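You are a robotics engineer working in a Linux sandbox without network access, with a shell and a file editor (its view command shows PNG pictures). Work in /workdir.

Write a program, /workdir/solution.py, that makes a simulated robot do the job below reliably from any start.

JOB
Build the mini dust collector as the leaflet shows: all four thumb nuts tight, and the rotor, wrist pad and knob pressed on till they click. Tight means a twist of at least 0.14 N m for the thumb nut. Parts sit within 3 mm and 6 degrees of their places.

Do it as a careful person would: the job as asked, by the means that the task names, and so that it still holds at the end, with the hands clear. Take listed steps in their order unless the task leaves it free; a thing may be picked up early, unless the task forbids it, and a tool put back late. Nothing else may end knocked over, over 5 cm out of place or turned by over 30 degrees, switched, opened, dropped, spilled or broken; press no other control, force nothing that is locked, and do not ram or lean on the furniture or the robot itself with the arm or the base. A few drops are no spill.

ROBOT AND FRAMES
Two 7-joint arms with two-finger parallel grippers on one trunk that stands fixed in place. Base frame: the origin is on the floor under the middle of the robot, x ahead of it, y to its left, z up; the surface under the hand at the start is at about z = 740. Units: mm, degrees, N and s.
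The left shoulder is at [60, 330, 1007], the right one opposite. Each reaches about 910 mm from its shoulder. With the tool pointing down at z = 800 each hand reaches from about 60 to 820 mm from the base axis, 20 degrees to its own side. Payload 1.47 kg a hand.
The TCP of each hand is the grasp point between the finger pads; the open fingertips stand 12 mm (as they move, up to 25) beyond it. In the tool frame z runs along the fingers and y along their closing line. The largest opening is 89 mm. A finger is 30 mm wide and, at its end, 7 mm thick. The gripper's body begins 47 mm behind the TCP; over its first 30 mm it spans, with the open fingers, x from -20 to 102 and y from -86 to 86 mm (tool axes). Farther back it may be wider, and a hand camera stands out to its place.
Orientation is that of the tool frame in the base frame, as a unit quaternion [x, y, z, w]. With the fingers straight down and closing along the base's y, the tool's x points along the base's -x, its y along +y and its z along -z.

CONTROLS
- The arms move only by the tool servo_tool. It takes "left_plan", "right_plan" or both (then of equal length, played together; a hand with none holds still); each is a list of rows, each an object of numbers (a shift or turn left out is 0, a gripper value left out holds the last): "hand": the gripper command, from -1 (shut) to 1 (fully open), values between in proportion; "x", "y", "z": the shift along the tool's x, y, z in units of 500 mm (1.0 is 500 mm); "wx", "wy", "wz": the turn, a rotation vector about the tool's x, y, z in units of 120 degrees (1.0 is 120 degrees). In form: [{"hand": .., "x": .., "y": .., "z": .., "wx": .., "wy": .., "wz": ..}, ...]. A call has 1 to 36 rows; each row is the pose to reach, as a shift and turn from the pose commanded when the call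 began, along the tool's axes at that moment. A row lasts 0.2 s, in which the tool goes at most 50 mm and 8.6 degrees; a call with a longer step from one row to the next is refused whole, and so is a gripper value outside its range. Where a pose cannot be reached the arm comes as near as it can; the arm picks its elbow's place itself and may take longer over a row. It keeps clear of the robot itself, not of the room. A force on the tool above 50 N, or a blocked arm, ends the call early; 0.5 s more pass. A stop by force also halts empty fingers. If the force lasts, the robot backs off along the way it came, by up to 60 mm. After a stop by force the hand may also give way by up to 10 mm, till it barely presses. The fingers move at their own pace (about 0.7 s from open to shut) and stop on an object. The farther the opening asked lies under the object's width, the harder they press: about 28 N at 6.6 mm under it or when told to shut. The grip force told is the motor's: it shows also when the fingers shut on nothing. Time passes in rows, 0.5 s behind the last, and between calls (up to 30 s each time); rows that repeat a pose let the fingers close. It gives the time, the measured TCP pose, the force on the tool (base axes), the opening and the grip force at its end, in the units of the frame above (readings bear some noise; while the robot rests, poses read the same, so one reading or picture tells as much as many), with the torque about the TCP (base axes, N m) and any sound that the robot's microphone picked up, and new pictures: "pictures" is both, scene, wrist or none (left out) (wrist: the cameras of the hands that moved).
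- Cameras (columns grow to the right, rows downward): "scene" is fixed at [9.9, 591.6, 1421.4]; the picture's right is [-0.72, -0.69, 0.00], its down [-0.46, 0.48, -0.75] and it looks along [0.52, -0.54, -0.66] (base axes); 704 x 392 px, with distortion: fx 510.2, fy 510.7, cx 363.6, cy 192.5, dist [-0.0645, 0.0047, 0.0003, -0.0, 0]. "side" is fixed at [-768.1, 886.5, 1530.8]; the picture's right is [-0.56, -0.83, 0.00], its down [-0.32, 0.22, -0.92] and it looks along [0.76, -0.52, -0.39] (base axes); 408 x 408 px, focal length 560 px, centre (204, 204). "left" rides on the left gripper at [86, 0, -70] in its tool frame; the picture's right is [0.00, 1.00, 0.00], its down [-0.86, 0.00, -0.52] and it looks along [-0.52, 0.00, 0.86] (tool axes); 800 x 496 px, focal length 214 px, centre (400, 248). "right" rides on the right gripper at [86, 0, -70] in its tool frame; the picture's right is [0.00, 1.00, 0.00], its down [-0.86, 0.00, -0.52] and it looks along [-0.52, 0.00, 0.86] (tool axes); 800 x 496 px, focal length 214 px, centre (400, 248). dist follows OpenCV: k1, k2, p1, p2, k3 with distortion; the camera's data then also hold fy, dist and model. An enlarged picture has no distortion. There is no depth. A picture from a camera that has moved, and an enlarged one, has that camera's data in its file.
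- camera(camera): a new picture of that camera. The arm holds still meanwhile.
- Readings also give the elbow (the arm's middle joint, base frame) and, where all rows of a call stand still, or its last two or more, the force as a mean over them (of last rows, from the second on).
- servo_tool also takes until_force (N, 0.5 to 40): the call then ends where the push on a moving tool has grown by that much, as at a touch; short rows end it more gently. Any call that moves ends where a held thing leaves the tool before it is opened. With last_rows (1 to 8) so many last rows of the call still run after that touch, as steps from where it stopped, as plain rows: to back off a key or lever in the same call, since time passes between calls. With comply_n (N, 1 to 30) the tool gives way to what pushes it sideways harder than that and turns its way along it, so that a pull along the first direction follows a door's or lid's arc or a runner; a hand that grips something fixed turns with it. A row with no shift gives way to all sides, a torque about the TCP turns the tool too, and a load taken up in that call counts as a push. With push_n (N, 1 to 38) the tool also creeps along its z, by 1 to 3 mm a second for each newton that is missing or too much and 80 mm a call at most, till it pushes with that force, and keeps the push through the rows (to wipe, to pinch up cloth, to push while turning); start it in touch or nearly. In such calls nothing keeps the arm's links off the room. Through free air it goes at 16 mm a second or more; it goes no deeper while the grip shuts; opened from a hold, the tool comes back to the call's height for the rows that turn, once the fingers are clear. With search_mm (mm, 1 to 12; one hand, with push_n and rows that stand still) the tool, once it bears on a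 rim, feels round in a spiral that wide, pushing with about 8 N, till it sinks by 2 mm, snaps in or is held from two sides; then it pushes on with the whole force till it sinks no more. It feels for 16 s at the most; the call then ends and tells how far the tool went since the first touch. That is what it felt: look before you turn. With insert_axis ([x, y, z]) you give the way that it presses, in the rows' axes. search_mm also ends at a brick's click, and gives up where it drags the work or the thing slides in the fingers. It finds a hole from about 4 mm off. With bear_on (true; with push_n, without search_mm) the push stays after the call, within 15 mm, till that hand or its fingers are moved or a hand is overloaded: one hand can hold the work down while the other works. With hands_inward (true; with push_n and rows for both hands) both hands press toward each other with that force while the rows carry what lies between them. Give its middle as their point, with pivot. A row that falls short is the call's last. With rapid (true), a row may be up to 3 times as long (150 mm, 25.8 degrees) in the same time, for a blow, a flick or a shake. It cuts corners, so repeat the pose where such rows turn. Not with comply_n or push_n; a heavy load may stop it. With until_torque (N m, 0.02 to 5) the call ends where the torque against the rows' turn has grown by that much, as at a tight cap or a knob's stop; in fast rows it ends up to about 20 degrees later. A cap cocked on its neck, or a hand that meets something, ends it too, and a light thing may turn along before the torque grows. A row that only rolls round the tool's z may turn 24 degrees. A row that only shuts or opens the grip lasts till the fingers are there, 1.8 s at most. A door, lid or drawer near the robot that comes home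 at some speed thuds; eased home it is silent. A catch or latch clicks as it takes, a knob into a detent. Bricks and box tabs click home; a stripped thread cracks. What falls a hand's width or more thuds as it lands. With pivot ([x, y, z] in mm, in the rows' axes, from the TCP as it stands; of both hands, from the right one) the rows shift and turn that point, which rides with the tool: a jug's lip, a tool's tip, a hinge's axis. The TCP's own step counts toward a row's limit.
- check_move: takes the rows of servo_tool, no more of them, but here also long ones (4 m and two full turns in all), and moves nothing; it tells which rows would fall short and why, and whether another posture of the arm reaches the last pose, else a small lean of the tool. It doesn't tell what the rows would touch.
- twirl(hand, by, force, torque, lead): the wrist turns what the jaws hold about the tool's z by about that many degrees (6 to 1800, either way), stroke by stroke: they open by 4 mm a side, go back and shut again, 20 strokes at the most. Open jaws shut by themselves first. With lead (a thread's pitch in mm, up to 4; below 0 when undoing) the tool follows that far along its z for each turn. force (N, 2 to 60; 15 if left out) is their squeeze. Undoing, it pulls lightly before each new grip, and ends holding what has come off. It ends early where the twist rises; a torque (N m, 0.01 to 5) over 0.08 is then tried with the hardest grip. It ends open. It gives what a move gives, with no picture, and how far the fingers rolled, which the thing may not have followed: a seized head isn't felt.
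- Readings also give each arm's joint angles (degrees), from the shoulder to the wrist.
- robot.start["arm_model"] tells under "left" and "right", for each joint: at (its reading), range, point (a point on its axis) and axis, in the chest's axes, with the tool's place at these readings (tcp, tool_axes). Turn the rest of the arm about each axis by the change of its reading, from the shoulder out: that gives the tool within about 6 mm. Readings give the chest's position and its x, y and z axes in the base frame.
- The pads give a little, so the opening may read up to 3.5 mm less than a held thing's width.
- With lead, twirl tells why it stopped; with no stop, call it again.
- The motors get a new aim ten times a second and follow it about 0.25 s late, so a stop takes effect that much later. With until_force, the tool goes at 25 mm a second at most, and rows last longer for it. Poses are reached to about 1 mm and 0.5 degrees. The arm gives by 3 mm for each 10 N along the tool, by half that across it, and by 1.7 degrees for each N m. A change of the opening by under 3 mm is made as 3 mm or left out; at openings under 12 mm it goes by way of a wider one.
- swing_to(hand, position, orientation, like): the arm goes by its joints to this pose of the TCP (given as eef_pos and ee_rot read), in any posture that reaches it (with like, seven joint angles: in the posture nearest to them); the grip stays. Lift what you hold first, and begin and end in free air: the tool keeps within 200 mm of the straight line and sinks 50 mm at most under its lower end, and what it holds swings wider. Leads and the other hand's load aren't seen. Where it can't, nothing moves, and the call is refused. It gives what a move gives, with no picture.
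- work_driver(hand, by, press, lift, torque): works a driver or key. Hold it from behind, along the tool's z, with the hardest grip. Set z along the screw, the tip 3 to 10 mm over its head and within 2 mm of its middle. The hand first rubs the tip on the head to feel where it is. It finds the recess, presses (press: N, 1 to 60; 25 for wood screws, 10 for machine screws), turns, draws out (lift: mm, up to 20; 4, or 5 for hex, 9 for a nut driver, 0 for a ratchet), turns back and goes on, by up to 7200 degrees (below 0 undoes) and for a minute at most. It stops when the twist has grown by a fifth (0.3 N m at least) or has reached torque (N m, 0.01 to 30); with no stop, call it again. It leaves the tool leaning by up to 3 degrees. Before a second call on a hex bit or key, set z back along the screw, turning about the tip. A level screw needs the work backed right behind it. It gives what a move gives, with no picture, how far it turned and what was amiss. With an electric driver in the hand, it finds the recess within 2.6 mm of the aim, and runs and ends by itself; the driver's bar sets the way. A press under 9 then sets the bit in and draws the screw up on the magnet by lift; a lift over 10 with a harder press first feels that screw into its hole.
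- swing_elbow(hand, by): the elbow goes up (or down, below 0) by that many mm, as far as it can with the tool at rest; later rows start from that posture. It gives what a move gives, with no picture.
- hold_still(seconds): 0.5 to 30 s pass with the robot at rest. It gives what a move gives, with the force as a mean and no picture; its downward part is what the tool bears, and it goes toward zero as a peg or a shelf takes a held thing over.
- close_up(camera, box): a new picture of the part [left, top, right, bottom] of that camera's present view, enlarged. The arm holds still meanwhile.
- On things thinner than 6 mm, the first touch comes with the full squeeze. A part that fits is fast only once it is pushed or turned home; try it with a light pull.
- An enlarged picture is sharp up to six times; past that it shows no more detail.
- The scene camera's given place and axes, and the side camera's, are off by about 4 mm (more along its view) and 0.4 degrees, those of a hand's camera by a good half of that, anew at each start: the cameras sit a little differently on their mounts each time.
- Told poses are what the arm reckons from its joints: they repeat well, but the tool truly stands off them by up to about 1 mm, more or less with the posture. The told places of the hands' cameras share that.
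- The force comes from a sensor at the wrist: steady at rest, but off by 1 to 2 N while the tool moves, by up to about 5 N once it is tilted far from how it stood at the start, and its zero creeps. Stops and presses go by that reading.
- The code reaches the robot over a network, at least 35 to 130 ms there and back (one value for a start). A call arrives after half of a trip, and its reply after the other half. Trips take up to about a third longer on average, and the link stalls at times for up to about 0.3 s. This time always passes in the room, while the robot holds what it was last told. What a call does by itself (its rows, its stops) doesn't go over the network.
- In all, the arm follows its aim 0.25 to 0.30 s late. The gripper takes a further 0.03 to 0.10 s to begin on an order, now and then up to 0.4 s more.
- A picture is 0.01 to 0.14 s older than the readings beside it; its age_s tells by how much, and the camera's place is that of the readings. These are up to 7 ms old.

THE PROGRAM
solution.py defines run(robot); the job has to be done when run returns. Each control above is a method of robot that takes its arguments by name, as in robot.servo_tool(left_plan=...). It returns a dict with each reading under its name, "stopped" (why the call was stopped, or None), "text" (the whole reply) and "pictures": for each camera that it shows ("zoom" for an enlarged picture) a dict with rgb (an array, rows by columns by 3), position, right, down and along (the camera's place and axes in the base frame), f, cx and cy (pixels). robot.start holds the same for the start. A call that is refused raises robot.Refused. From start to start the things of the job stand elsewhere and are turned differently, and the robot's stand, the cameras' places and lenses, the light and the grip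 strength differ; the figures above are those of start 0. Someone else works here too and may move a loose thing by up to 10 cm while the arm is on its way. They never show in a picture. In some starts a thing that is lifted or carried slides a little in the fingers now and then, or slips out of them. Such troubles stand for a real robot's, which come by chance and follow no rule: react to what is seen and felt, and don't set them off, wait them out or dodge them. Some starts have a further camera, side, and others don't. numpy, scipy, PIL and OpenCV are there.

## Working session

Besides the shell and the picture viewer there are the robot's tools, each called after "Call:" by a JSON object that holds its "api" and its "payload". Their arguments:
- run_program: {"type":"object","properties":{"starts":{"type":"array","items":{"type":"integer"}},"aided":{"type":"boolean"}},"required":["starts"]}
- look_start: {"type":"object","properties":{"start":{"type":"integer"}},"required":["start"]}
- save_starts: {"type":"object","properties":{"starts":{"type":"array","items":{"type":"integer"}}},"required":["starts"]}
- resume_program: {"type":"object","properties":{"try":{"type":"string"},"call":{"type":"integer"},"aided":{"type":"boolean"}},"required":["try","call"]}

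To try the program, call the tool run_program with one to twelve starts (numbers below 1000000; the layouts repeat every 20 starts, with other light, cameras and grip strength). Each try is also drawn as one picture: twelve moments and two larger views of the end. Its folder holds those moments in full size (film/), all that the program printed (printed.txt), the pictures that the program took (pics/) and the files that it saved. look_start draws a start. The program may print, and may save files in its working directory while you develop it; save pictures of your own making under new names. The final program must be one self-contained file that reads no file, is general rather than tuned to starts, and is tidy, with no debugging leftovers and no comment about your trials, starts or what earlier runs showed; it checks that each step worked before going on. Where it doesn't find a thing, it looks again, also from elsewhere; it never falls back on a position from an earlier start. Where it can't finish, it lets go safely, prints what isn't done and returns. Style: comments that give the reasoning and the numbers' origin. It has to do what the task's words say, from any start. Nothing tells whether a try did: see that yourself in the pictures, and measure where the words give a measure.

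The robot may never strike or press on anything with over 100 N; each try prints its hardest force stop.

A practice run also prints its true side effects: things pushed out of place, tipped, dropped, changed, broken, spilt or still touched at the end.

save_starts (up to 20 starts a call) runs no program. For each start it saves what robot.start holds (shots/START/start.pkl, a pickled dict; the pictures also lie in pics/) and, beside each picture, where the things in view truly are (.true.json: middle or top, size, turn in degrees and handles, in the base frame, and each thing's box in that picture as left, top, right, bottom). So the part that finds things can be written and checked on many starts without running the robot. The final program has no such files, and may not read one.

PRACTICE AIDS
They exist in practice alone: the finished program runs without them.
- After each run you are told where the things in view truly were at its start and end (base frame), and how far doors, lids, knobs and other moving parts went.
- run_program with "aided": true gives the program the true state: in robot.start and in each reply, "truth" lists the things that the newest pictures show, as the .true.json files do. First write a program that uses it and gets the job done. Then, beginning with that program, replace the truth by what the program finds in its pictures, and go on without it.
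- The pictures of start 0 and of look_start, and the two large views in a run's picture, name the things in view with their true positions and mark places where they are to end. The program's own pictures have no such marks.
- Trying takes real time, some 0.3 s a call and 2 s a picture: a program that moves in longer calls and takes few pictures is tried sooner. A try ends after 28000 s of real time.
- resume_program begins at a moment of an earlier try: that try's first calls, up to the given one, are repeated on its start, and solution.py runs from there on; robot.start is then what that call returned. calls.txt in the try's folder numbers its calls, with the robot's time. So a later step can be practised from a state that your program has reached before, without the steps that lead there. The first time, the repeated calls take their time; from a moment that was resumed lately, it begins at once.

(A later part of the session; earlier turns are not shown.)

```bash
cd /workdir; cat src/40_arm.py src/50_scene.py src/60_motion.py
```

```text
# ---------------------------------------------------------------- arms

WIDEST = 88.8
# From the arm model. The wrist joint lies behind the TCP and to one side of the tool's axis.
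UPPER_ARM, FOREARM, FOREARM_CRANK = 297.7, 351.2, np.radians(12.7)
WRIST_BEHIND, WRIST_ASIDE = 247.0, 76.0
# Planned poses keep 12 mm from the full stretch, and 25 degrees from the last joint's limit.
ARM_FOLD, ARM_SPAN, WIDEST_ROLL = 175, UPPER_ARM + FOREARM - 12, 150
STROKE_END = 120
# Each arm stands on a column under its shoulder. The hand, 330 mm long with its wrist, meets
# a column at about 150 mm from its axis.
SHOULDER, HAND_LENGTH, COLUMN_ROOM = np.array([60, 330, 0]), 330, 190
FELL_SHORT = "it fell short"


def down(point, yaw=0.0, pitch=0.0):
    """The tool pointing down. At yaw 0 its camera looks ahead; a pitch raises the camera's side."""
    return shift(*point) @ turn(z=yaw) @ turn(y=180 + pitch)


def between(start, goal, step=45.0, full_turns=0):
    """Poses from a start to a goal, each within a row's reach of the one before."""
    swing = wrap(yaw_of(goal) - yaw_of(start)) + 360 * full_turns
    lean = rotvec(inv(turn(z=swing) @ start) @ goal)
    way = goal[:3, 3] - start[:3, 3]
    count = int(max(norm(way) / step, np.hypot(swing, 1.3 * norm(lean)) / 8)) + 1
    return [shift(*t * way) @ about(start[:3, 3], turn(z=t * swing)) @ start @ turn(*t * lean)
            for t in np.arange(1, count + 1) / count]


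class Link:
    """Makes the robot's calls, keeps its newest readings and counts the clicks that it hears."""

    def __init__(self, robot):
        self.robot = robot
        self.readings = robot.start
        self.clicks = 0

    def call(self, control, **arguments):
        self.readings = getattr(self.robot, control)(**arguments)
        self.clicks += any(sound in str(self.readings.get("heard")) for sound in ("snap", "click"))
        return self.readings


class Arm:
    def __init__(self, link, side):
        self.link, self.side = link, side
        self.sign = 1 if side == "left" else -1
        start = link.robot.start
        self.shoulder = np.add(start["chest position"], SHOULDER * [1, self.sign, 1]
                               @ np.array(start["chest axes"]))
        self.height_error = 0.0
        self.aim = self.pose
        self.mount = TOLD_MOUNT
        self.load = self.hold = None
        self.easy_joints = self.read("joint angles")

    def read(self, name):
        return np.array(self.link.readings[f"{self.side}_{name}"], float)

    @property
    def pose(self):
        pose = shift(*self.read("eef_pos"))
        pose[:3, :3] = Rotation.from_quat(self.read("ee_rot")).as_matrix()
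        return raised(pose, -self.height_error)

    @property
    def gap(self):
        return float(np.clip(self.read("finger_gap"), 0, WIDEST))

    @property
    def grips(self):
        """Whether something is between the fingers; all the parts are over 10 mm wide."""
        return self.gap > 7 and self.read("grip_force") > 1.2

    def surface(self, gap):
        """Points on the hand and on what it holds, in the tool frame."""
        held = [apply(self.hold, self.load.shape.surface)] if self.load else []
        return np.vstack([hand_shape(round(gap)).surface, WRIST.surface, *held])

    def outward(self, point):
        return bearing(np.asarray(point) - self.shoulder)

    def posture(self, pose):
        """With the elbow up: the span to the wrist, its roll, and by how much a limit is passed."""
        axis = pose[:3, 2]
        behind = apply(pose, (0, 0, -WRIST_BEHIND)) - self.shoulder
        forearm = unit(behind)
        for _ in range(3):
            aside = unit(forearm - axis * (axis @ forearm))
            wrist = behind - WRIST_ASIDE * aside
            span = norm(wrist)
            cosine = (FOREARM ** 2 + span ** 2 - UPPER_ARM ** 2) / (2 * FOREARM * span)
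            slope = np.arcsin(wrist[2] / span) - np.arccos(min(cosine, 1)) - FOREARM_CRANK
            out = unit(wrist[:2])
            forearm = np.append(out * np.cos(slope), np.sin(slope))
        # The wrist flips if it comes within a few degrees of straight.
        bend = np.degrees(axis @ np.append(out * np.sin(slope), -np.cos(slope)))
        roll = bearing(aside @ pose[:3, :3])
        ends = np.abs(apply(pose, [(0, 0, 0), (0, 0, -HAND_LENGTH)]))
        return span, roll, max(0, span - ARM_SPAN, ARM_FOLD - span, 6 - bend, abs(roll) - WIDEST_ROLL,
                               COLUMN_ROOM - norm((ends - SHOULDER)[:, :2], axis=1).min())

    def roll(self, pose):
        """About the last joint's angle at a pose: zero with the camera on the far side."""
        return self.posture(pose)[1]

    def strain(self, pose):
        """0 for an easy pose, growing toward the arm's limits, and infinite beyond them."""
        span, roll, excess = self.posture(pose)
        if excess:
            return np.inf
        return max(0, span - ARM_SPAN + 30) / 30 + max(0, abs(roll) - WIDEST_ROLL + 30) / 60

    def path(self, goal, step=45.0, start=None):
        """Poses on the straight way to a goal, turning the way that the last joint can go."""
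        if start is None:
            start, joint = self.aim, self.sign * self.read("joint angles")[6]
            roll = joint + wrap(self.roll(start) - joint)
        else:
            roll = self.roll(start)
        swing = wrap(yaw_of(goal) - yaw_of(start))
        return between(start, goal, step, round((self.roll(goal) - roll - swing) / 360))

    def play(self, poses, gap=None, **options):
        """One servo call through the poses. Returns why it was stopped, or None."""
        rows = []
        for pose in poses:
            change = inv(self.aim) @ pose
            values = np.concatenate([change[:3, 3] / 500, rotvec(change) / 120]).round(7)
            rows.append(dict(zip(("x", "y", "z", "wx", "wy", "wz"), values.tolist())))
            if gap is not None:
                rows[-1]["hand"] = float(np.clip(2 * gap / WIDEST - 1, -1, 1))
        stopped = self.link.call("servo_tool", **{self.side + "_plan": rows}, **options)["stopped"]
        # The commanded pose isn't told; readings scatter round it, so it's drawn halfway to them.
        miss = inv(poses[-1]) @ self.pose
        if not stopped and "push_n" not in options and apart(poses[-1], self.pose) > 8:
            stopped = FELL_SHORT
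        self.aim = poses[-1] @ shift(*miss[:3, 3] / 2) @ turn(*rotvec(miss) / 2)
        if stopped or "push_n" in options:
            self.aim = self.pose
        return stopped

    def follow(self, poses, gap=None):
        # Twenty rows turn less than half a turn, so their rotation vectors are unambiguous.
        for first in range(0, len(poses), 20):
            rows = [self.aim, *between(self.aim, poses[first]), *poses[first + 1:first + 20]]
            stopped = self.play(rows[1:], gap)
            if stopped == FELL_SHORT:
                # Where the robot is in its own way, only the way back is sure to be free.
                back = rows[np.argmin([apart(self.aim, row) for row in rows])::-1]
                self.play(between(self.aim, back[0]) + back[1:])
            if stopped:
                raise Trouble(f"the {self.side} arm was stopped: {stopped}")

    def move(self, goal, step=45.0, gap=None):
        self.follow(self.path(goal, step) + [goal], gap)

    def feel(self, goal, force=4, step=5):
        """Go slowly toward a goal till something is touched. Returns how far short the hand is."""
        poses = self.path(goal, step)
        for first in range(0, len(poses), 36):
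            if self.play(poses[first:first + 36], until_force=force):
                break
        return norm((self.pose - goal)[:3, 3])

    def settle(self, goal):
        """Come to a near pose exactly. The arm ignores tiny moves, so it goes by way of a rise."""
        for _ in range(3):
            if norm((self.pose - goal)[:2, 3]) < 0.4 and norm(rotvec(inv(goal) @ self.pose)) < 0.7:
                break
            self.follow([raised(goal, 2), goal, goal])

    def spin(self, angle, **options):
        """Roll about the tool's axis, clockwise from above; such rows may turn 24 degrees."""
        angles = np.linspace(0, angle, int(abs(angle) / 23.9) + 2)[1:]
        return self.play([self.aim @ turn(z=each) for each in angles], **options)

    def grip(self, gap, rows=2):
        self.play([self.aim] * rows, gap)

    def look(self, point=None, radius=None):
        """A picture from the hand camera: all of its view, or enlarged round a point."""
        robot, hand = self.link.robot, (self.pose[:3, 3], self.mount, self.gap)
        if point is None:
            return View(robot.camera(camera=self.side)["pictures"][self.side], *hand)
        seen = apply(inv(self.pose @ self.mount), point)
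        centre = PICTURE_SIZE / 2 + FOCAL_LENGTH * seen[:2] / seen[2]
        # An enlargement past six times shows no more.
        half = max(FOCAL_LENGTH * radius * norm(seen) / seen[2] ** 2, PICTURE_SIZE[1] / 12)
        centre = np.clip(centre, 20, PICTURE_SIZE - 20)
        part = np.clip([centre - half, centre + half], 0, PICTURE_SIZE).astype(int).ravel().tolist()
        return View(robot.close_up(camera=self.side, box=part)["pictures"]["zoom"], *hand)

    def calibrate(self):
        """Find the camera's place on the hand from the fingers' outlines at two openings."""
        views = []
        for gap in (WIDEST, 45, 18):
            self.grip(gap)
            reply = self.link.robot.close_up(camera=self.side, box=[260, 262, 540, 436])
            views.append(FingerView(reply["pictures"]["zoom"], self.gap))
        self.mount, share = mount_from_fingers(views)
        return share


# ---------------------------------------------------------------- what is on the table

TABLE = 740.0
# The map covers all that the arms can reach, and the leaflet, in cells of 1 mm.
MAP_CORNER, MAP_SIZE = np.array([150, -850]), np.array([950, 1600])


class Thing:
    def __init__(self, kind, pose):
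        self.kind, self.shape, self.pose = kind, SHAPES[kind], pose
        self.built_in = self.measured = False

    @property
    def middle(self):
        return apply(self.pose, self.shape.middle)


def disc(radius):
    return cv2.getStructuringElement(cv2.MORPH_ELLIPSE, (2 * round(radius) + 1,) * 2)


def cells_of(points):
    return tuple(np.clip(np.round(points[:, :2] - MAP_CORNER), 0, MAP_SIZE - 1).astype(int).T)


def paint(image, points, value):
    """Fill the hull of some points on the map."""
    corners = np.round(np.asarray(points)[:, 1::-1] - MAP_CORNER[::-1]).astype(np.int32)
    cv2.fillConvexPoly(image, cv2.convexHull(corners), value)


class Relief:
    """A map of heights over the table, to keep the hands clear of things."""

    def __init__(self, mats, things):
        heights = np.uint8(mats * MAT_HEIGHT)
        bodies = [apply(thing.pose, body.points + body.rounding * np.sign(body.points - body.middle))
                  for thing in things for body in thing.shape.solids]
        for points in sorted(bodies, key=lambda p: p[:, 2].max()):
            paint(heights, points, int(np.clip(round(points[:, 2].max() - TABLE), 0, 255)))
        self.widened = {0: heights}

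    def headroom(self, points, margin):
        """How far the points stay above everything that lies within a margin of them sideways."""
        if margin not in self.widened:
            self.widened[margin] = cv2.dilate(self.widened[0], disc(margin))
        return (points[:, 2] - TABLE - self.widened[margin][cells_of(points)]).min()


class Scene:
    """The things, and maps of the mats, of the bare table and of the distance from its edge."""

    def __init__(self):
        self.things = []
        self.mats = np.zeros(MAP_SIZE, np.uint8)
        self.bare = np.zeros(MAP_SIZE, np.uint8)
        self.inland = np.zeros(MAP_SIZE)
        self.failed_picks = []
        self.false_finds = []

    def of_kind(self, kind):
        return [thing for thing in self.things if thing.kind == kind]

    def loose(self, kind):
        return [thing for thing in self.of_kind(kind) if not thing.built_in]

    def others(self, than):
        return [thing for thing in self.things if thing is not than]

    @property
    def work(self):
        """The part by which the assembly is found: the base, and later the cover that hides it."""
        return next(thing for kind in ("cover", "base") for thing in self.of_kind(kind) if thing.built_in)

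    def move_work(self, pose):
        motion = pose @ inv(self.work.pose)
        for thing in self.things:
            if thing.built_in:
                thing.pose = motion @ thing.pose

    def lies_on_work(self, thing):
        place = apply(inv(self.work.pose), thing.middle)
        return (np.abs(place[:2]) < self.work.shape.size[:2] / 2).all()

    def relief(self, without=None):
        return Relief(self.mats, self.others(without))


# ---------------------------------------------------------------- moving among the things

# Someone may have moved a loose thing, so an empty hand stays above the tallest (the cover,
# 80 mm). A load stays just above the flat ones (26 mm): it has less far to fall.
EMPTY_HEIGHT, CARRY_HEIGHT = TABLE + 88, TABLE + 29


def upright(arm, pose):
    """A strongly pitched hand is straightened to travel, which keeps the wrist from flipping."""
    if tilt_of(pose) > 152:
        return pose
    under_wrist = (*apply(pose, (0, 0, -WRIST_BEHIND))[:2], pose[2, 3])
    return min((down(point, yaw_of(pose)) for point in (pose[:3, 3], under_wrist)),
               key=lambda each: arm.posture(raised(each, 60))[2])


def travel(scene, arm, goal, gap=None):
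    """Take a hand to the free air over a pose, by the lowest of a few ways round the things."""
    relief, start = scene.relief(arm.load), arm.aim
    points = arm.surface(arm.gap)
    if gap is not None:
        points = np.vstack([points, hand_shape(round(gap)).surface])
    first, last = upright(arm, start), upright(arm, goal)
    halfway = (start[:3, 3] + goal[:3, 3]) / 2
    spots = [None, start[:3, 3], goal[:3, 3], halfway - [120, 0, 0], halfway - [240, 0, 0]]
    if arm.load:
        spots += [*(halfway + circle(90, 0, count=6)[1:]), *(goal[:3, 3] + circle(110, 0, count=10)[1:])]
    best = (np.inf, None)
    for spot in spots:
        turning = [] if spot is None else [shift(*spot - p[:3, 3]) @ p for p in (first, last)]
        poses = [start]
        for stop in (first, *turning, last, goal):
            if not np.allclose(stop, poses[-1]):
                poses += arm.path(stop, 22, poses[-1] if len(poses) > 1 else None)
        heights = []
        for pose in poses:
            placed = apply(pose, points)
            spare = min(relief.headroom(placed, 14) - 12,
                        placed[:, 2].min() - (CARRY_HEIGHT if arm.load else EMPTY_HEIGHT))
            heights.append(pose[2, 3] - (spare if arm.load else min(spare, 0)))
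        # The arm cuts corners, so it rises a step early and sinks a step late.
        heights = [max(heights[max(i - 1, 0):i + 2]) for i in range(len(poses))]
        poses = [raised(pose, z - pose[2, 3]) for pose, z in zip(poses, heights)]
        cost = max(heights) + len(poses) + 30 * max(arm.posture(pose)[2] for pose in poses)
        if arm.load:
            # What slips in the open is easily picked up again; not so among things or off the table.
            track = np.array([apply(pose @ arm.hold, arm.load.shape.middle) for pose in poses])
            cost += np.maximum(0, 80 - scene.inland[cells_of(track)]).sum() / 2
            for thing in scene.others(arm.load):
                depth = thing.shape.radius - norm((track - thing.middle)[:, :2], axis=1)
                cost += np.maximum(0, depth).sum() / (1 if thing.kind == "frame" else 6)
        if cost < best[0]:
            best = (cost, poses)
    rows = [start]
    for pose in best[1]:
        for row in between(rows[-1], pose, 25):
            # An empty hand may take two short steps in one row.
            joined = inv(rows[-2]) @ row if len(rows) > 1 and not arm.load else None
            if joined is not None and norm(joined[:3, 3]) < 48 and norm(rotvec(joined)) < 8 and \
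                    unit((row - rows[-1])[:3, 3]) @ unit((rows[-1] - rows[-2])[:3, 3]) > 0.9:
                rows.pop()
            rows.append(row)
    arm.follow(rows[1:] + rows[-1:], gap)


def viewpoints(scene, arm, point, radius):
    """Two poses side by side whose camera sees round a point past the fingers, and their cost."""
    relief, points = scene.relief(), arm.surface(WIDEST)
    distance = max(175, 2.1 * radius)
    choices = []
    for yaw, (slant, pitch) in itertools.product(range(0, 360, 20),
                                                 ((18, 0), (30, -10), (45, -22), (5, 20))):
        eye = distance * np.array([-np.sin(np.radians(slant)), 0, np.cos(np.radians(slant))])
        poses = [down(apply(shift(*point) @ turn(z=yaw), eye + [0, side * 0.33 * distance, 0]), yaw, pitch)
                 @ shift(*-TOLD_MOUNT[:3, 3]) for side in BOTH]
        cost = sum(map(arm.strain, poses)) + abs(pitch) / 6
        if np.isfinite(cost):
            choices.append((cost + abs(arm.roll(poses[0]) - arm.roll(arm.aim)) / 200, poses))
    for cost, poses in sorted(choices, key=lambda choice: choice[0]):
        if all(relief.headroom(apply(pose, points), 14) > 12 for pose in poses):
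            return cost, sorted(poses, key=lambda pose: norm((pose - arm.aim)[:3, 3]))
    return np.inf, []
```

```bash
cd /workdir; cat src/55_find.py
```

```text
# ---------------------------------------------------------------- finding things

# A tint is log(red / green) and log(blue / green), zero for grey. The table's wood, whose
# tint is known, tells each picture's colour cast and exposure.
WOOD_TINT = np.array([0.14, -0.235])
# Measured for each colour: its tint, the tint's scatter, and its log brightness beside the wood.
COLOURS = {
    "paper": ((0.025, -0.04), 0.04, (-0.4, 1)), "lilac": ((0.015, 0.05), 0.03, (-0.6, 1)),
    "white": ((0, 0), 0.07, (0.1, 2)), "grey": ((0, 0.025), 0.045, (-1.1, 1)),
    "black": ((0.015, 0.07), 0.07, (-3, -0.65)), "mat": ((-0.14, 0.1), 0.045, (-1.5, 0.2)),
    "pink": ((0.29, 0.1), 0.06, (-1, 1)), "blue": ((-0.45, 0.38), 0.1, (-1, 1)),
    "teal": ((-0.8, 0.05), 0.13, (-2, 1)), "purple": ((0.28, 0.58), 0.1, (-2, 1)),
    "gold": ((0.22, -0.78), 0.09, (-2, 1)), "orange": ((0.44, -0.76), 0.1, (-2, 1)),
    "ivory": ((0.02, -0.02), 0.1, (-0.25, 2)), "copper": ((0.24, -0.175), 0.04, (-1, 0)),
    "wood": (WOOD_TINT, 0.03, (-0.25, 1)),
}


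def band(xs, ys, z):
    return grid(np.arange(xs[0], xs[1] + 1, 2), np.arange(ys[0], ys[1] + 1, 2), [z])


def spot(radius, z):
    return np.vstack([circle(r, z) for r in np.linspace(radius / 3, radius, 4)])


# How things look from above: the turns that differ, then patches that have a colour and
# patches beside the thing that lack it. The leaflet faces the robot.
LOOKS = {
    "leaflet": (range(-135, -44, 3), [("paper", band(204 * BOTH, (6, 50), 0))],
                [("paper", band(204 * BOTH, (-24, -4), 0)), ("paper", band((214, 240), (0, 16), 0)),
                 ("paper", band((-240, -214), (0, 16), 0))]),
    "cover": (range(0, 360, 6), [("pink", band(66 * BOTH, (-88, -40), 71)),
                                 ("pink", rectangle(63 * BOTH, FAN_Y + 63 * BOTH, 71))], []),
    "frame": (range(0, 90, 6), [("orange", spot(7, 16)),
                                ("black", rectangle(46 * BOTH, 46 * BOTH, 20))], []),
    "filter": (range(0, 180, 5), [("blue", band(4 * BOTH, 54 * BOTH, 13)),
                                  ("blue", rectangle(54 * BOTH, 54 * BOTH, 13))], []),
    "pad": (range(0, 180, 6), [("purple", band(40 * BOTH, 14 * BOTH, 12))],
            [("purple", rectangle(48 * BOTH, 21 * BOTH, 12))]),
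    "base": (range(0, 180, 5), [("lilac", band(68 * BOTH, 90 * BOTH, 8))],
             [("lilac", rectangle(77 * BOTH, 100 * BOTH, 8))]),
    "grille": (range(0, 90, 6), [("grey", band(54 * BOTH, 54 * BOTH, 3))],
               [("grey", rectangle(62 * BOTH, 62 * BOTH, 3))]),
    "rotor": ([0], [("white", spot(36, 14)), ("white", spot(14, 28))], [("white", circle(48, 14))]),
    "nut": ([0], [("gold", spot(9, 9))], [("gold", circle(20, 9))]),
    "damper": ([0], [("teal", spot(7, 6))], [("teal", circle(15, 6))]),
    "knob": ([0], [("ivory", circle(10, 16)), ("copper", spot(5, 16))], [("ivory", circle(22, 16))]),
}
# The turn after which a part looks the same; 0 for the round ones.
SYMMETRY = {"leaflet": 360, "cover": 360, "frame": 90, "filter": 180, "pad": 180, "base": 360,
            "grille": 180, "rotor": 0, "nut": 0, "damper": 0, "knob": 0}
SMALL = ("damper", "nut", "knob")


def doubtful_yaws(kind):
    """Turns to try. The colours of the base and the grille don't tell which way these face."""
    doubt = {"base": (0, 180), "grille": (0, 90)}.get(kind, (0,))
    return np.add.outer(doubt, steps(6, 3)).ravel() if SYMMETRY[kind] else (0,)


class Survey:
    """Wide pictures from several places, laid over each other on a map with cells of 2 mm."""

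    def __init__(self, views):
        self.views = views
        self.tints = [self.tints_of(view) for view in views]

    @staticmethod
    def tints_of(view):
        logs = np.log(cv2.GaussianBlur(np.float32(view.rgb), (0, 0), 0.7) + 4)
        tints = logs @ np.float32([[1, -1, 0], [0, -1, 1], [1 / 3] * 3]).T
        table = grid(np.arange(430, 760, 10), view.pose[1, 3] + steps(380, 10), [TABLE])
        seen = sample(tints, view.project(table))[view.shows(table)]
        wood = seen[(seen[:, 0] > 0) & (seen[:, 1] < -0.12)]
        if len(wood) < 20:
            return tints - np.float32([0, 0, np.median(tints[..., 2])])
        return tints - np.float32(np.median(wood, axis=0) - [*WOOD_TINT, 0])

    def likeness(self, colour, height, known):
        """How much the pictures agree that each cell, at a height, has a colour."""
        tint, scatter, (dark, light) = COLOURS[colour]
        tint = np.float32(tint)
        total = weights = 0
        for view, tints in zip(self.views, self.tints):
            # Gleam and blur make a colour paler.
            strength = np.clip(tints[..., :2] @ tint / max(tint @ tint, 1e-6), 0.65, 1.3)
            off = ((tints[..., :2] - strength[..., None] * tint) ** 2).sum(2) / scatter ** 2
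            off += ((tints[..., 2] - np.clip(tints[..., 2], dark, light)) / 0.3) ** 2
            like = np.exp(-off) * view.uncovered([(thing.shape, thing.pose) for thing in known])
            weight = view.mapped(view.uncovered(view.blockers[:1]), height) * view.nearness
            total, weights = total + weight * view.mapped(like, height), weights + weight
        return total / (weights + 0.1)

    def guesses(self, kind, known, floor, count):
        """The likeliest poses of a kind of thing that stands on a floor, with their merits."""
        yaws, having, lacking = LOOKS[kind]
        # A strong colour is found only on its kind and the leaflet. Many things have grey on them,
        # so for pale parts all are left out but those that the part would lie on.
        pale = norm(COLOURS[having[0][0]][0]) < 0.1
        known = [thing for thing in known if thing.kind in (kind, "leaflet")
                 or pale and (floor < TABLE + MAT_HEIGHT or thing.pose[2, 3] > floor)]
        layers = {(colour, points[0, 2]) for colour, points in having + lacking}
        maps = {(colour, z): self.likeness(colour, floor + z, known) for colour, z in layers}

        def share(colour, points, yaw):
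            cells = np.round(apply(turn(z=yaw), points[:, :3])[:, :2] / 2).astype(int)
            half = np.abs(cells).max()
            kernel = np.zeros((2 * half + 1,) * 2, np.float32)
            np.add.at(kernel, tuple((cells + half).T), 1 / len(cells))
            return cv2.filter2D(maps[colour, points[0, 2]], -1, kernel, borderType=cv2.BORDER_CONSTANT)

        merits, best_yaws = 0, 0
        for yaw in yaws:
            # Only the first colour is a must: the others may be lost in a gleam.
            merit = np.prod([share(*having[0], yaw)]
                            + [0.25 + 0.75 * share(*patch, yaw) for patch in having[1:]]
                            + [1 - share(*patch, yaw) for patch in lacking], axis=0)
            merits, best_yaws = np.maximum(merit, merits), np.where(merit > merits, yaw, best_yaws)
        found = []
        for _ in range(count):
            cell = np.unravel_index(merits.argmax(), merits.shape)
            place = MAP_CORNER + 2 * np.array(cell)
            found.append((float(merits[cell]), shift(*place, floor) @ turn(z=best_yaws[cell])))
            cv2.circle(merits, (int(cell[1]), int(cell[0])), 15 if kind in SMALL else 40, 0, -1)
        return [(merit, pose) for merit, pose in found if merit > 0.04]

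    def views_of(self, shape, pose, known):
        """The three pictures that show most of a thing."""
        middle = apply(pose, shape.middle)
        for view in self.views:
            view.mind(known, middle, shape.radius)
        return sorted(self.views, key=lambda v: -len(v.edges(shape, pose)[0]) * v.scale(middle))[:3]

    def find(self, kind, known, count, floors, false_finds):
        """The likeliest things of a kind beside the known ones."""
        shape, found = SHAPES[kind], []
        wrong = [thing.middle for thing in false_finds if thing.kind == kind]
        guesses = [(merit * 0.4 ** sum(norm((pose[:3, 3] - place)[:2]) < 15 for place in wrong), pose)
                   for floor in floors for merit, pose in self.guesses(kind, known, floor, count + 2)]
        # A part lies higher up only where something bears it.
        relief, margin = Relief(np.ones(MAP_SIZE), known), round(shape.radius) + 4
        guesses = sorted((guess for guess in guesses if relief.headroom(guess[1][None, :3, 3], margin) < 7),
                         key=lambda guess: -guess[0])
        reach = 4 if kind in SMALL else 12
        for rank, (merit, pose) in enumerate(guesses[:count + 3]):
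            if rank >= count and merit < 0.4 * guesses[count - 1][0]:
                break
            views = self.views_of(shape, pose, known)
            moves = grid(steps(reach, 2), steps(reach, 2), steps(3, 3))
            score, pose = search_pose(shape, pose, views, moves, 3, doubtful_yaws(kind))
            if kind not in SMALL:
                pose, _ = fit_pose(shape, pose, views, [5, 5, 2, 1, 1, 3], 5)
            found.append((merit * score, Thing(kind, pose)))
        things = []
        for _, thing in sorted(found, key=lambda entry: -entry[0]):
            if all(norm((thing.middle - other.middle)[:2]) > 12 for other in things):
                things.append(thing)
        return things[:count]

    def patches(self, colour, height, least):
        """The map's points in each patch of a colour that is larger than some area."""
        shown = np.uint8(cv2.blur(self.likeness(colour, height, []), (3, 3)) > 0.5)
        opened = cv2.morphologyEx(shown, cv2.MORPH_OPEN, disc(np.sqrt(least) / 20))
        count, labels, stats, _ = cv2.connectedComponentsWithStats(opened)
        return [MAP_CORNER + 2 * np.argwhere(labels == label) for label in range(1, count)
                if 4 * stats[label, cv2.CC_STAT_AREA] > least]

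    def map_ground(self, scene):
        mats, bare = np.zeros((2, *MAP_SIZE), np.uint8)
        for points in self.patches("mat", TABLE + MAT_HEIGHT, 1200):
            paint(mats, points, 1)
        for points in self.patches("wood", TABLE, 40000):
            bare[tuple((points - MAP_CORNER).T)] = 1
        # Blur takes the colour off a mat's outer 3 mm.
        scene.mats |= cv2.dilate(mats, np.ones((7, 7)))
        scene.bare |= cv2.dilate(bare, np.ones((2, 2)))
        if scene.bare.any():
            paint(bare, MAP_CORNER + np.argwhere(scene.bare), 1)
            scene.inland = cv2.distanceTransform(bare, cv2.DIST_L2, 5)


def leanings(kind, pose):
    """The ways that a loose part may lie: flat, tipped over a mat's edge, or fallen over."""
    shape = SHAPES[kind]
    turns = [np.eye(4)]
    if kind in SMALL:
        for tilt, count in ((18, 8), (36, 12), (90, 20), (180, 1)):
            turns += [turn(z=360 * k / count) @ turn(y=tilt) for k in range(count)]
    else:
        tips = {"pad": steps(18, 9)}.get(kind, [0])
        turns = [turn(z=yaw) @ turn(x=tip) for yaw in doubtful_yaws(kind) for tip in tips]
    middle = shift(*apply(pose, shape.middle)) @ turn(z=yaw_of(pose))
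    return [middle @ each @ shift(*-shape.middle) for each in turns]


def locate(kind, pose, views):
    """A loose part's pose from close pictures, within 12 mm of a guess, and the share borne out."""
    shape = SHAPES[kind]
    slack = [3, 3, 3, 15, 15, 15] if kind in SMALL else [3, 3, 3, 6, 6, 4]
    near = grid(*[steps(4, 2)] * 3)
    best = (pose, 0.0)
    for reach in (0, 12):
        _, pose = search_pose(shape, pose, views, grid(*[steps(reach, 3)] * 3), 3)
        tries = sorted((search_pose(shape, guess, views, near, 2) for guess in leanings(kind, pose)),
                       key=lambda found: -found[0])
        for _, guess in tries[:3]:
            rough, _ = fit_pose(shape, guess, views, slack, 2 if kind in SMALL else 5)
            best = max(best, fit_pose(shape, rough, views, slack, 1), key=lambda fit: fit[1])
        if best[1] > 0.65:
            break
    # Most parts lie flat, so that is believed unless a tilt fits clearly better.
    flat = shift(*apply(best[0], shape.middle)) @ turn(z=yaw_of(best[0])) @ shift(*-shape.middle)
    flat = fit_pose(shape, flat, views, [2, 2, 2, 0.01, 0.01, 2])
    return flat if flat[1] > best[1] - 0.04 else best
```

```bash
cd /workdir; cat src/70_plan.py
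```

```text
# ---------------------------------------------------------------- the steps, and how to hold each part

class Step:
    """A part goes onto a host, a part that is there before it.

    seat is the place of its foot in the host's axes. Counted up from the seat, mouth is the
    height at which it would land if it missed, and it has gone on once it is below inside.
    pitch is the most that the hand may lean on it.
    """

    def __init__(self, name, kind, host, seat, mouth, inside, pitch):
        self.name, self.kind, self.host, self.seat = name, kind, host, shift(*seat)
        self.mouth, self.inside, self.pitch = mouth, inside, pitch
        self.seats = [self.seat @ turn(z=yaw) for yaw in range(0, 360, SYMMETRY[kind] or 15)]
        # A damper is let go halfway down its stud, clear of the base's lips, and slides home.
        self.release = 20 if kind == "damper" else 0

    def height(self, pose):
        """How high a part's foot is over the seat, given its pose there; a box's at its highest side."""
        half = SHAPES[self.kind].size / 2 * bool(SYMMETRY[self.kind])
        return pose[2, 3] + np.abs(pose[2, :2] * half[:2]).max()


STEPS = [
    *[Step(f"damper {n}", "damper", "base", (*stud, 12), 42, 28, 45) for n, stud in enumerate(STUDS, 1)],
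    Step("fan frame", "frame", "base", (0, FAN_Y, 24), 30, 3, 16),
    *[Step(f"thumb nut {n}", "nut", "base", (*stud, 44), 10, 8, 0) for n, stud in enumerate(STUDS, 1)],
    Step("rotor", "rotor", "frame", (0, 0, 4), 16, 9, 0),
    Step("cover", "cover", "base", (0, 0, 9), 7, 3, 8),
    Step("filter", "filter", "cover", (0, FAN_Y, 55), 16, 3, 16),
    Step("grille", "grille", "cover", (0, FAN_Y, 68), 3, 2, 16),
    Step("knob", "knob", "cover", (48, -64, 71), 9, 6, 0),
    Step("wrist pad", "pad", "cover", (-18, -64, 71.7), 6.3, 4.5, 0),
]
FASTENED = ("nut", "rotor", "knob", "pad")


def all_round(width):
    return [(yaw, width) for yaw in range(0, 180, 15)]


# For each part: the point between the pads, how far the fingertips reach past it, and the
# closing lines (as turns from the part's y) with the part's width along each.
GRIPS = {
    "base": ((0, -58.8, 17), 5, [(90, 67)]),
    "damper": ((0, 0, 6), 4, all_round(16)),
    "frame": ((0, 0, 10), 5, all_round(25)),
    "nut": ((0, 0, 10), 6, all_round(22)),
    "rotor": ((0, 0, 22), 5.5, all_round(34)),
    "cover": ((0, -63.75, 64), 7, [(0, 57.5)]),
    "filter": ((0, 0, 8.5), 4.5, [(90, 12)]),
    "grille": ((0, 0, 10), 5, [(90, 12), (0, 28)]),
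    "knob": ((0, 0, 8), 5, all_round(24)),
    "pad": ((0, 0, 8), 5, [(0, 30), (90, 84)]),
}
# Let go at these tilts, about half of those at which they would topple, parts rock upright.
ROCKING = {"damper": 30, "nut": 15, "knob": 30, "pad": 30}


class Grasp:
    """A way to hold a part; tool is the hand's pose in the part's axes."""

    def __init__(self, point, width, yaw, overlap, pitch, offset, roll=0):
        self.point, self.width, self.overlap, self.pitch, self.offset = point, width, overlap, pitch, offset
        self.tool = down(point, yaw, pitch) @ turn(z=roll) @ shift(-offset, 0, overlap - fingertip(width))
        self.cost = (abs(pitch) + abs(roll)) / 25 + abs(offset) / 7 + max(0, 5 - overlap) / 2 + width / 30

    def suits(self, pitch):
        return abs(self.pitch) <= pitch and (pitch > 0 or self.offset == 0)


@lru_cache(maxsize=None)
def grasps_of(kind):
    (point, overlap, lines), shape, grasps = GRIPS[kind], SHAPES[kind], []
    lines = [(yaw + half, width) for yaw, width in lines for half in (0, 180)]
    if kind in ROCKING:
        # A fallen part is taken aslant, with a corner of the pads.
        ways = list(itertools.product((overlap, 3), steps(180, 15), (0, 5, -5, 9, -9, 11, -11)))
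        ways += itertools.product([0], (120, -120), (9, -9, 11, -11))
        # In a cranny it is taken by what stands over a mat's top, or by its two faces.
        ways += [(height - MAT_HEIGHT - 1.5, pitch, offset) for offset in (0, 9, -9)
                 for height, pitch in ((point[2], 0), (shape.size[2] - point[2], 180))]
        grasps = [Grasp(shape.middle, shape.size[2], yaw, depth, 90, offset, roll) for yaw, _ in lines
                  for depth in (3, -1) for offset in (0, 9, -9) for roll in 90 * BOTH]
    else:
        # The fingers' lower corner must stay off the part's own spokes, blades or plate.
        ways = [(overlap - 15 * abs(np.sin(np.radians(pitch))), pitch, 0) for pitch in steps(24, 8)]
    grasps += [Grasp(point, width, yaw, *way) for way in ways for yaw, width in lines]
    return sorted(grasps, key=lambda grasp: grasp.cost)


@lru_cache(maxsize=None)
def hand_surface(*gaps):
    return np.vstack([WRIST.surface] + [hand_shape(round(min(gap, WIDEST))).surface for gap in gaps])


def room(relief, tool, width):
    """How far the fingers can open at a pose, and a cost that grows as the room gets tight."""
    for cost, spare, margin in ((0, 14, 6), (0.5, 12, 2), (1.5, 7, 1)):
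        if relief.headroom(apply(tool, hand_surface(width, width + spare)), margin) > 0.7:
            return cost, min(width + spare, WIDEST)
    return np.inf, min(width + 7, WIDEST)


class Pick:
    """A grasp on a part where it lies; pose is the part's pose that the grasp is laid on."""

    def __init__(self, arm, thing, pose, grasp, opening, cost):
        self.arm, self.thing, self.pose, self.grasp = arm, thing, pose, grasp
        self.tool, self.opening, self.cost = pose @ grasp.tool, opening, cost


def picks(scene, arms, thing):
    """The good ways to pick a thing up, the best first. The first arm is a little preferred."""
    relief, poses, found, least = scene.relief(thing), [thing.pose], [], np.inf
    if not SYMMETRY[thing.kind]:
        # Of a round part's equal poses, take the one whose y is level.
        poses = [shift(*thing.pose[:3, 3]) @ turn(z=bearing(thing.pose[:3, 2])) @ turn(y=tilt_of(thing.pose))]
    if thing.kind == "damper":
        poses.append(poses[0] @ about(thing.shape.middle, turn(y=180)))
    failed = [pick for pick in scene.failed_picks if norm(apply(pick.pose, thing.shape.middle) - thing.middle) < 15]
    for grasp, pose in itertools.product(grasps_of(thing.kind), poses):
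        if grasp.cost > least + 1.5 and tilt_of(thing.pose) < 60:
            break
        tool = pose @ grasp.tool
        lean, slant = np.degrees(np.arcsin(abs(tool[2, 1]) * 0.999)), 180 - tilt_of(tool)
        tips = apply(tool, grid(15 * BOTH, grasp.width / 2 * BOTH, [fingertip(grasp.width)]))
        if slant > 62 or relief.headroom(tips, 0) < 0:
            continue
        strains = [arm.strain(tool) + 0.3 * rank + 0.7 * sum(pick.arm is arm for pick in failed)
                   for rank, arm in enumerate(arms)]
        tight, opening = room(relief, tool, grasp.width) if min(strains) < np.inf else (np.inf, 0)
        cost = grasp.cost + tight + lean / 15 + slant / 40
        cost += sum(abs(tool[:3, 1] @ pick.tool[:3, 1]) > 0.9 for pick in failed)
        cost += sum(apart(tool, pick.tool) < 10 for pick in failed)
        least = min(least, cost + min(strains))
        found += [Pick(arm, thing, pose, grasp, opening, cost + strain)
                  for arm, strain in zip(arms, strains) if cost + strain < np.inf]
    return sorted(found, key=lambda pick: pick.cost)


def best_seat(scene, relief, arm, step, grasp):
    """The cost and the turn with which an arm best sets a part in, if it holds it so."""
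    host, best = scene.of_kind(step.host)[0].pose, (np.inf, None)
    for seat in step.seats:
        tool = raised(host @ seat @ grasp.tool, step.release)
        cost = arm.strain(tool) + abs(arm.roll(tool)) / 200
        if cost < best[0]:
            cost += room(relief, tool, grasp.width)[0]
        if cost < best[0]:
            best = (cost, seat)
    return best


def plan_fitting(scene, step, choices, pitch):
    """The best pick after which a part can go straight into its place, and its seat; or None."""
    relief, best = scene.relief(choices[0].thing), (np.inf, None)
    for pick in [pick for pick in choices if pick.grasp.suits(pitch)][:150]:
        if pick.cost < best[0]:
            cost, seat = best_seat(scene, relief, pick.arm, step, pick.grasp)
            if pick.cost + cost < best[0]:
                best = (pick.cost + cost, (pick, seat))
    return best[1]


def free_spots(scene, thing, arms):
    """Flat free places for a thing that all these arms reach with ease, the nearest first."""
    taken = np.zeros(MAP_SIZE, np.uint8)
    for other in scene.things:
        if other is not thing:
            paint(taken, apply(other.pose, other.shape.corners), 1)
    # A part that is gripped from outside needs room for the open fingers.
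    radius = thing.shape.radius
    roomy = np.minimum(cv2.distanceTransform(1 - taken, cv2.DIST_L2, 5), scene.inland - 30) > max(radius + 12, 44)
    spots = []
    for ground, height in ((scene.bare, TABLE), (scene.mats, TABLE + MAT_HEIGHT)):
        flat = cv2.distanceTransform(ground, cv2.DIST_L2, 5) > radius + 14
        spots += [np.append(MAP_CORNER + 20 * cell, height)
                  for cell in np.argwhere((flat & roomy)[::20, ::20])]
    spots = [spot for spot in spots if all(320 < norm((spot - arm.shoulder)[:2]) < 675 for arm in arms)]
    return sorted(spots, key=lambda spot: norm(spot - thing.middle))


def stances_of(thing, grasp):
    """How a held part may be turned when it is put down, with the costs, the cheapest first."""
    stances = []
    for pitch in {np.clip(grasp.pitch, -60, 60), *steps(60, 15)}:
        stance = down((0, 0, 0), 0, pitch) @ inv(grasp.tool)
        tilt, height = round(tilt_of(stance)), np.ptp(apply(stance, thing.shape.corners)[:, 2])
        # On its side or head it needs another go, but it's in the open or half turned over.
        cost = tilt / 15 if tilt <= ROCKING.get(thing.kind, 0) or tilt in (90, 105, 180) else np.inf
        cost += 6 * (tilt > max(60, tilt_of(thing.pose) - 30))
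        if height < thing.shape.size[2] + 25:
            stances.append((cost + abs(pitch) / 100, shift(*-apply(stance, thing.shape.middle)) @ stance))
    return sorted(stances, key=lambda entry: entry[0])


def best_rest(relief, pick, spots, limit):
    """The cost and the hand's pose for putting a picked part down, if that costs less than a limit."""
    arm, thing, grasp, best = pick.arm, pick.thing, pick.grasp, (limit, None)
    for (cost, stance), spot, yaw in itertools.product(stances_of(thing, grasp), spots, range(0, 360, 20)):
        cost += norm(spot - thing.middle) / 400
        if cost >= best[0]:
            continue
        pose = shift(*spot) @ turn(z=yaw) @ stance
        hand = raised(pose, spot[2] - apply(pose, thing.shape.surface)[:, 2].min()) @ grasp.tool
        cost += arm.strain(hand) + abs(arm.roll(hand)) / 300
        if tilt_of(stance) > 60:
            # For the next go it had best point across the arm, and not the way it did.
            cost += abs(pose[:2, 2] @ unit((spot - arm.shoulder)[:2])) + 1 + pose[:2, 2] @ thing.pose[:2, 2]
        if cost < best[0]:
            # A hand that leans far may have to let go a little above the ground.
            fall = max(0, 1 - relief.headroom(apply(hand, hand_surface(grasp.width, grasp.width + 12)), 6))
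            if fall < 4 and cost + fall / 2 < best[0]:
                best = (cost + fall / 2, raised(hand, fall))
    return best


def plan_shifting(scene, choices, takers):
    """The best pick and resting pose to stand a part where one of the takers gets a plain grip."""
    thing = choices[0].thing
    relief, best, tried = scene.relief(thing), (np.inf, None), set()
    spots = {arm: free_spots(scene, thing, [arm] if arm in takers else [arm, takers[0]])
             for arm in {pick.arm for pick in choices}}
    for pick in choices:
        alike = (pick.arm, pick.grasp.pitch, pick.grasp.offset, pick.grasp.cost)
        if pick.cost < best[0] and alike not in tried:
            tried.add(alike)
            few = spots[pick.arm][:30:5] + spots[pick.arm][30:300:30]
            cost, rest = best_rest(relief, pick, few, best[0] - pick.cost)
            if rest is not None:
                best = (pick.cost + cost, (pick, rest))
    return best[1]


def plan_clearing(scene, arms, step, choices):
    """The pick and resting pose that bring a step's part to hand; if it's hemmed in, a neighbour's."""
    part, plain = scene.loose(step.kind)[0], min(grasps_of(step.kind), key=lambda grasp: grasp.cost)
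    relief = Relief(scene.mats, [thing for thing in scene.things if thing not in scene.loose(step.kind)])
    takers = [arm for arm in arms if best_seat(scene, relief, arm, step, plain)[0] < np.inf]
    if not takers:
        raise Trouble("its place is out of reach")
    beside = [other for other in scene.others(part) if not other.built_in and other.kind in GRIPS
              and norm(other.middle - part.middle) < other.shape.radius + part.shape.radius + 30]
    beside.sort(key=lambda other: norm(other.middle - part.middle) - other.shape.radius)
    for found in itertools.chain(choices, (picks(scene, arms, other) for other in beside)):
        plan = found and plan_shifting(scene, found, takers)
        if plan:
            return plan
    raise Trouble("there is no way to pick it up")


def plan_stroke(scene, arm, point):
    """Where a stroke of the wrist over a point begins, and how far it may turn clear of the leaflet."""
    relief, best, run = scene.relief(), [], []
    for roll in steps(STROKE_END, 12)[::-1]:
        pose = down(point, arm.outward(point) + 180 + roll)
        run = run + [pose] if relief.headroom(apply(pose, WRIST.surface), 14) > 12 else []
        best = max(best, run, key=len)
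    if len(best) < 5:
        raise Trouble("there is no room to turn the hand")
    return best[0], 12 * (len(best) - 1)


def plan_press(scene, arm, point):
    """An easy pose straight over a point: the middle of a stroke."""
    wound, sweep = plan_stroke(scene, arm, point)
    return wound @ turn(z=sweep / 2)


def plan_pull(scene, arms):
    """How to slide the base so that its studs are in reach, if possible of the arm beside the nuts."""
    base, nuts = scene.of_kind("base")[0], scene.of_kind("nut")
    beside = min(arms, key=lambda arm: sum(norm(nut.middle - arm.shoulder) for nut in nuts))
    relief, rim = scene.relief(base), apply(base.pose, rectangle(70 * BOTH, 92.5 * BOTH, 3)[:, :3])
    studs = apply(base.pose, np.column_stack([STUDS, [75] * 4]))
    best = (np.inf, np.zeros(3))
    for heading in steps(40, 5):
        for length in range(0, 170, 10):
            way = apply(turn(z=heading), (-length, 0, 0))
            if length and (relief.headroom(rim + way, 6) < 0 or scene.inland[cells_of(rim + way)].min() < 15):
                break
            strains = {arm: np.array([arm.strain(down(stud, arm.outward(stud) + 180)) for stud in studs + way])
                       for arm in arms}
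            cost = length / 100 + np.minimum(np.min([strain + 2 * (arm is not beside)
                                                     for arm, strain in strains.items()], axis=0), 50).sum()
            if cost < best[0]:
                best = (cost, way)
    return best[1]
```

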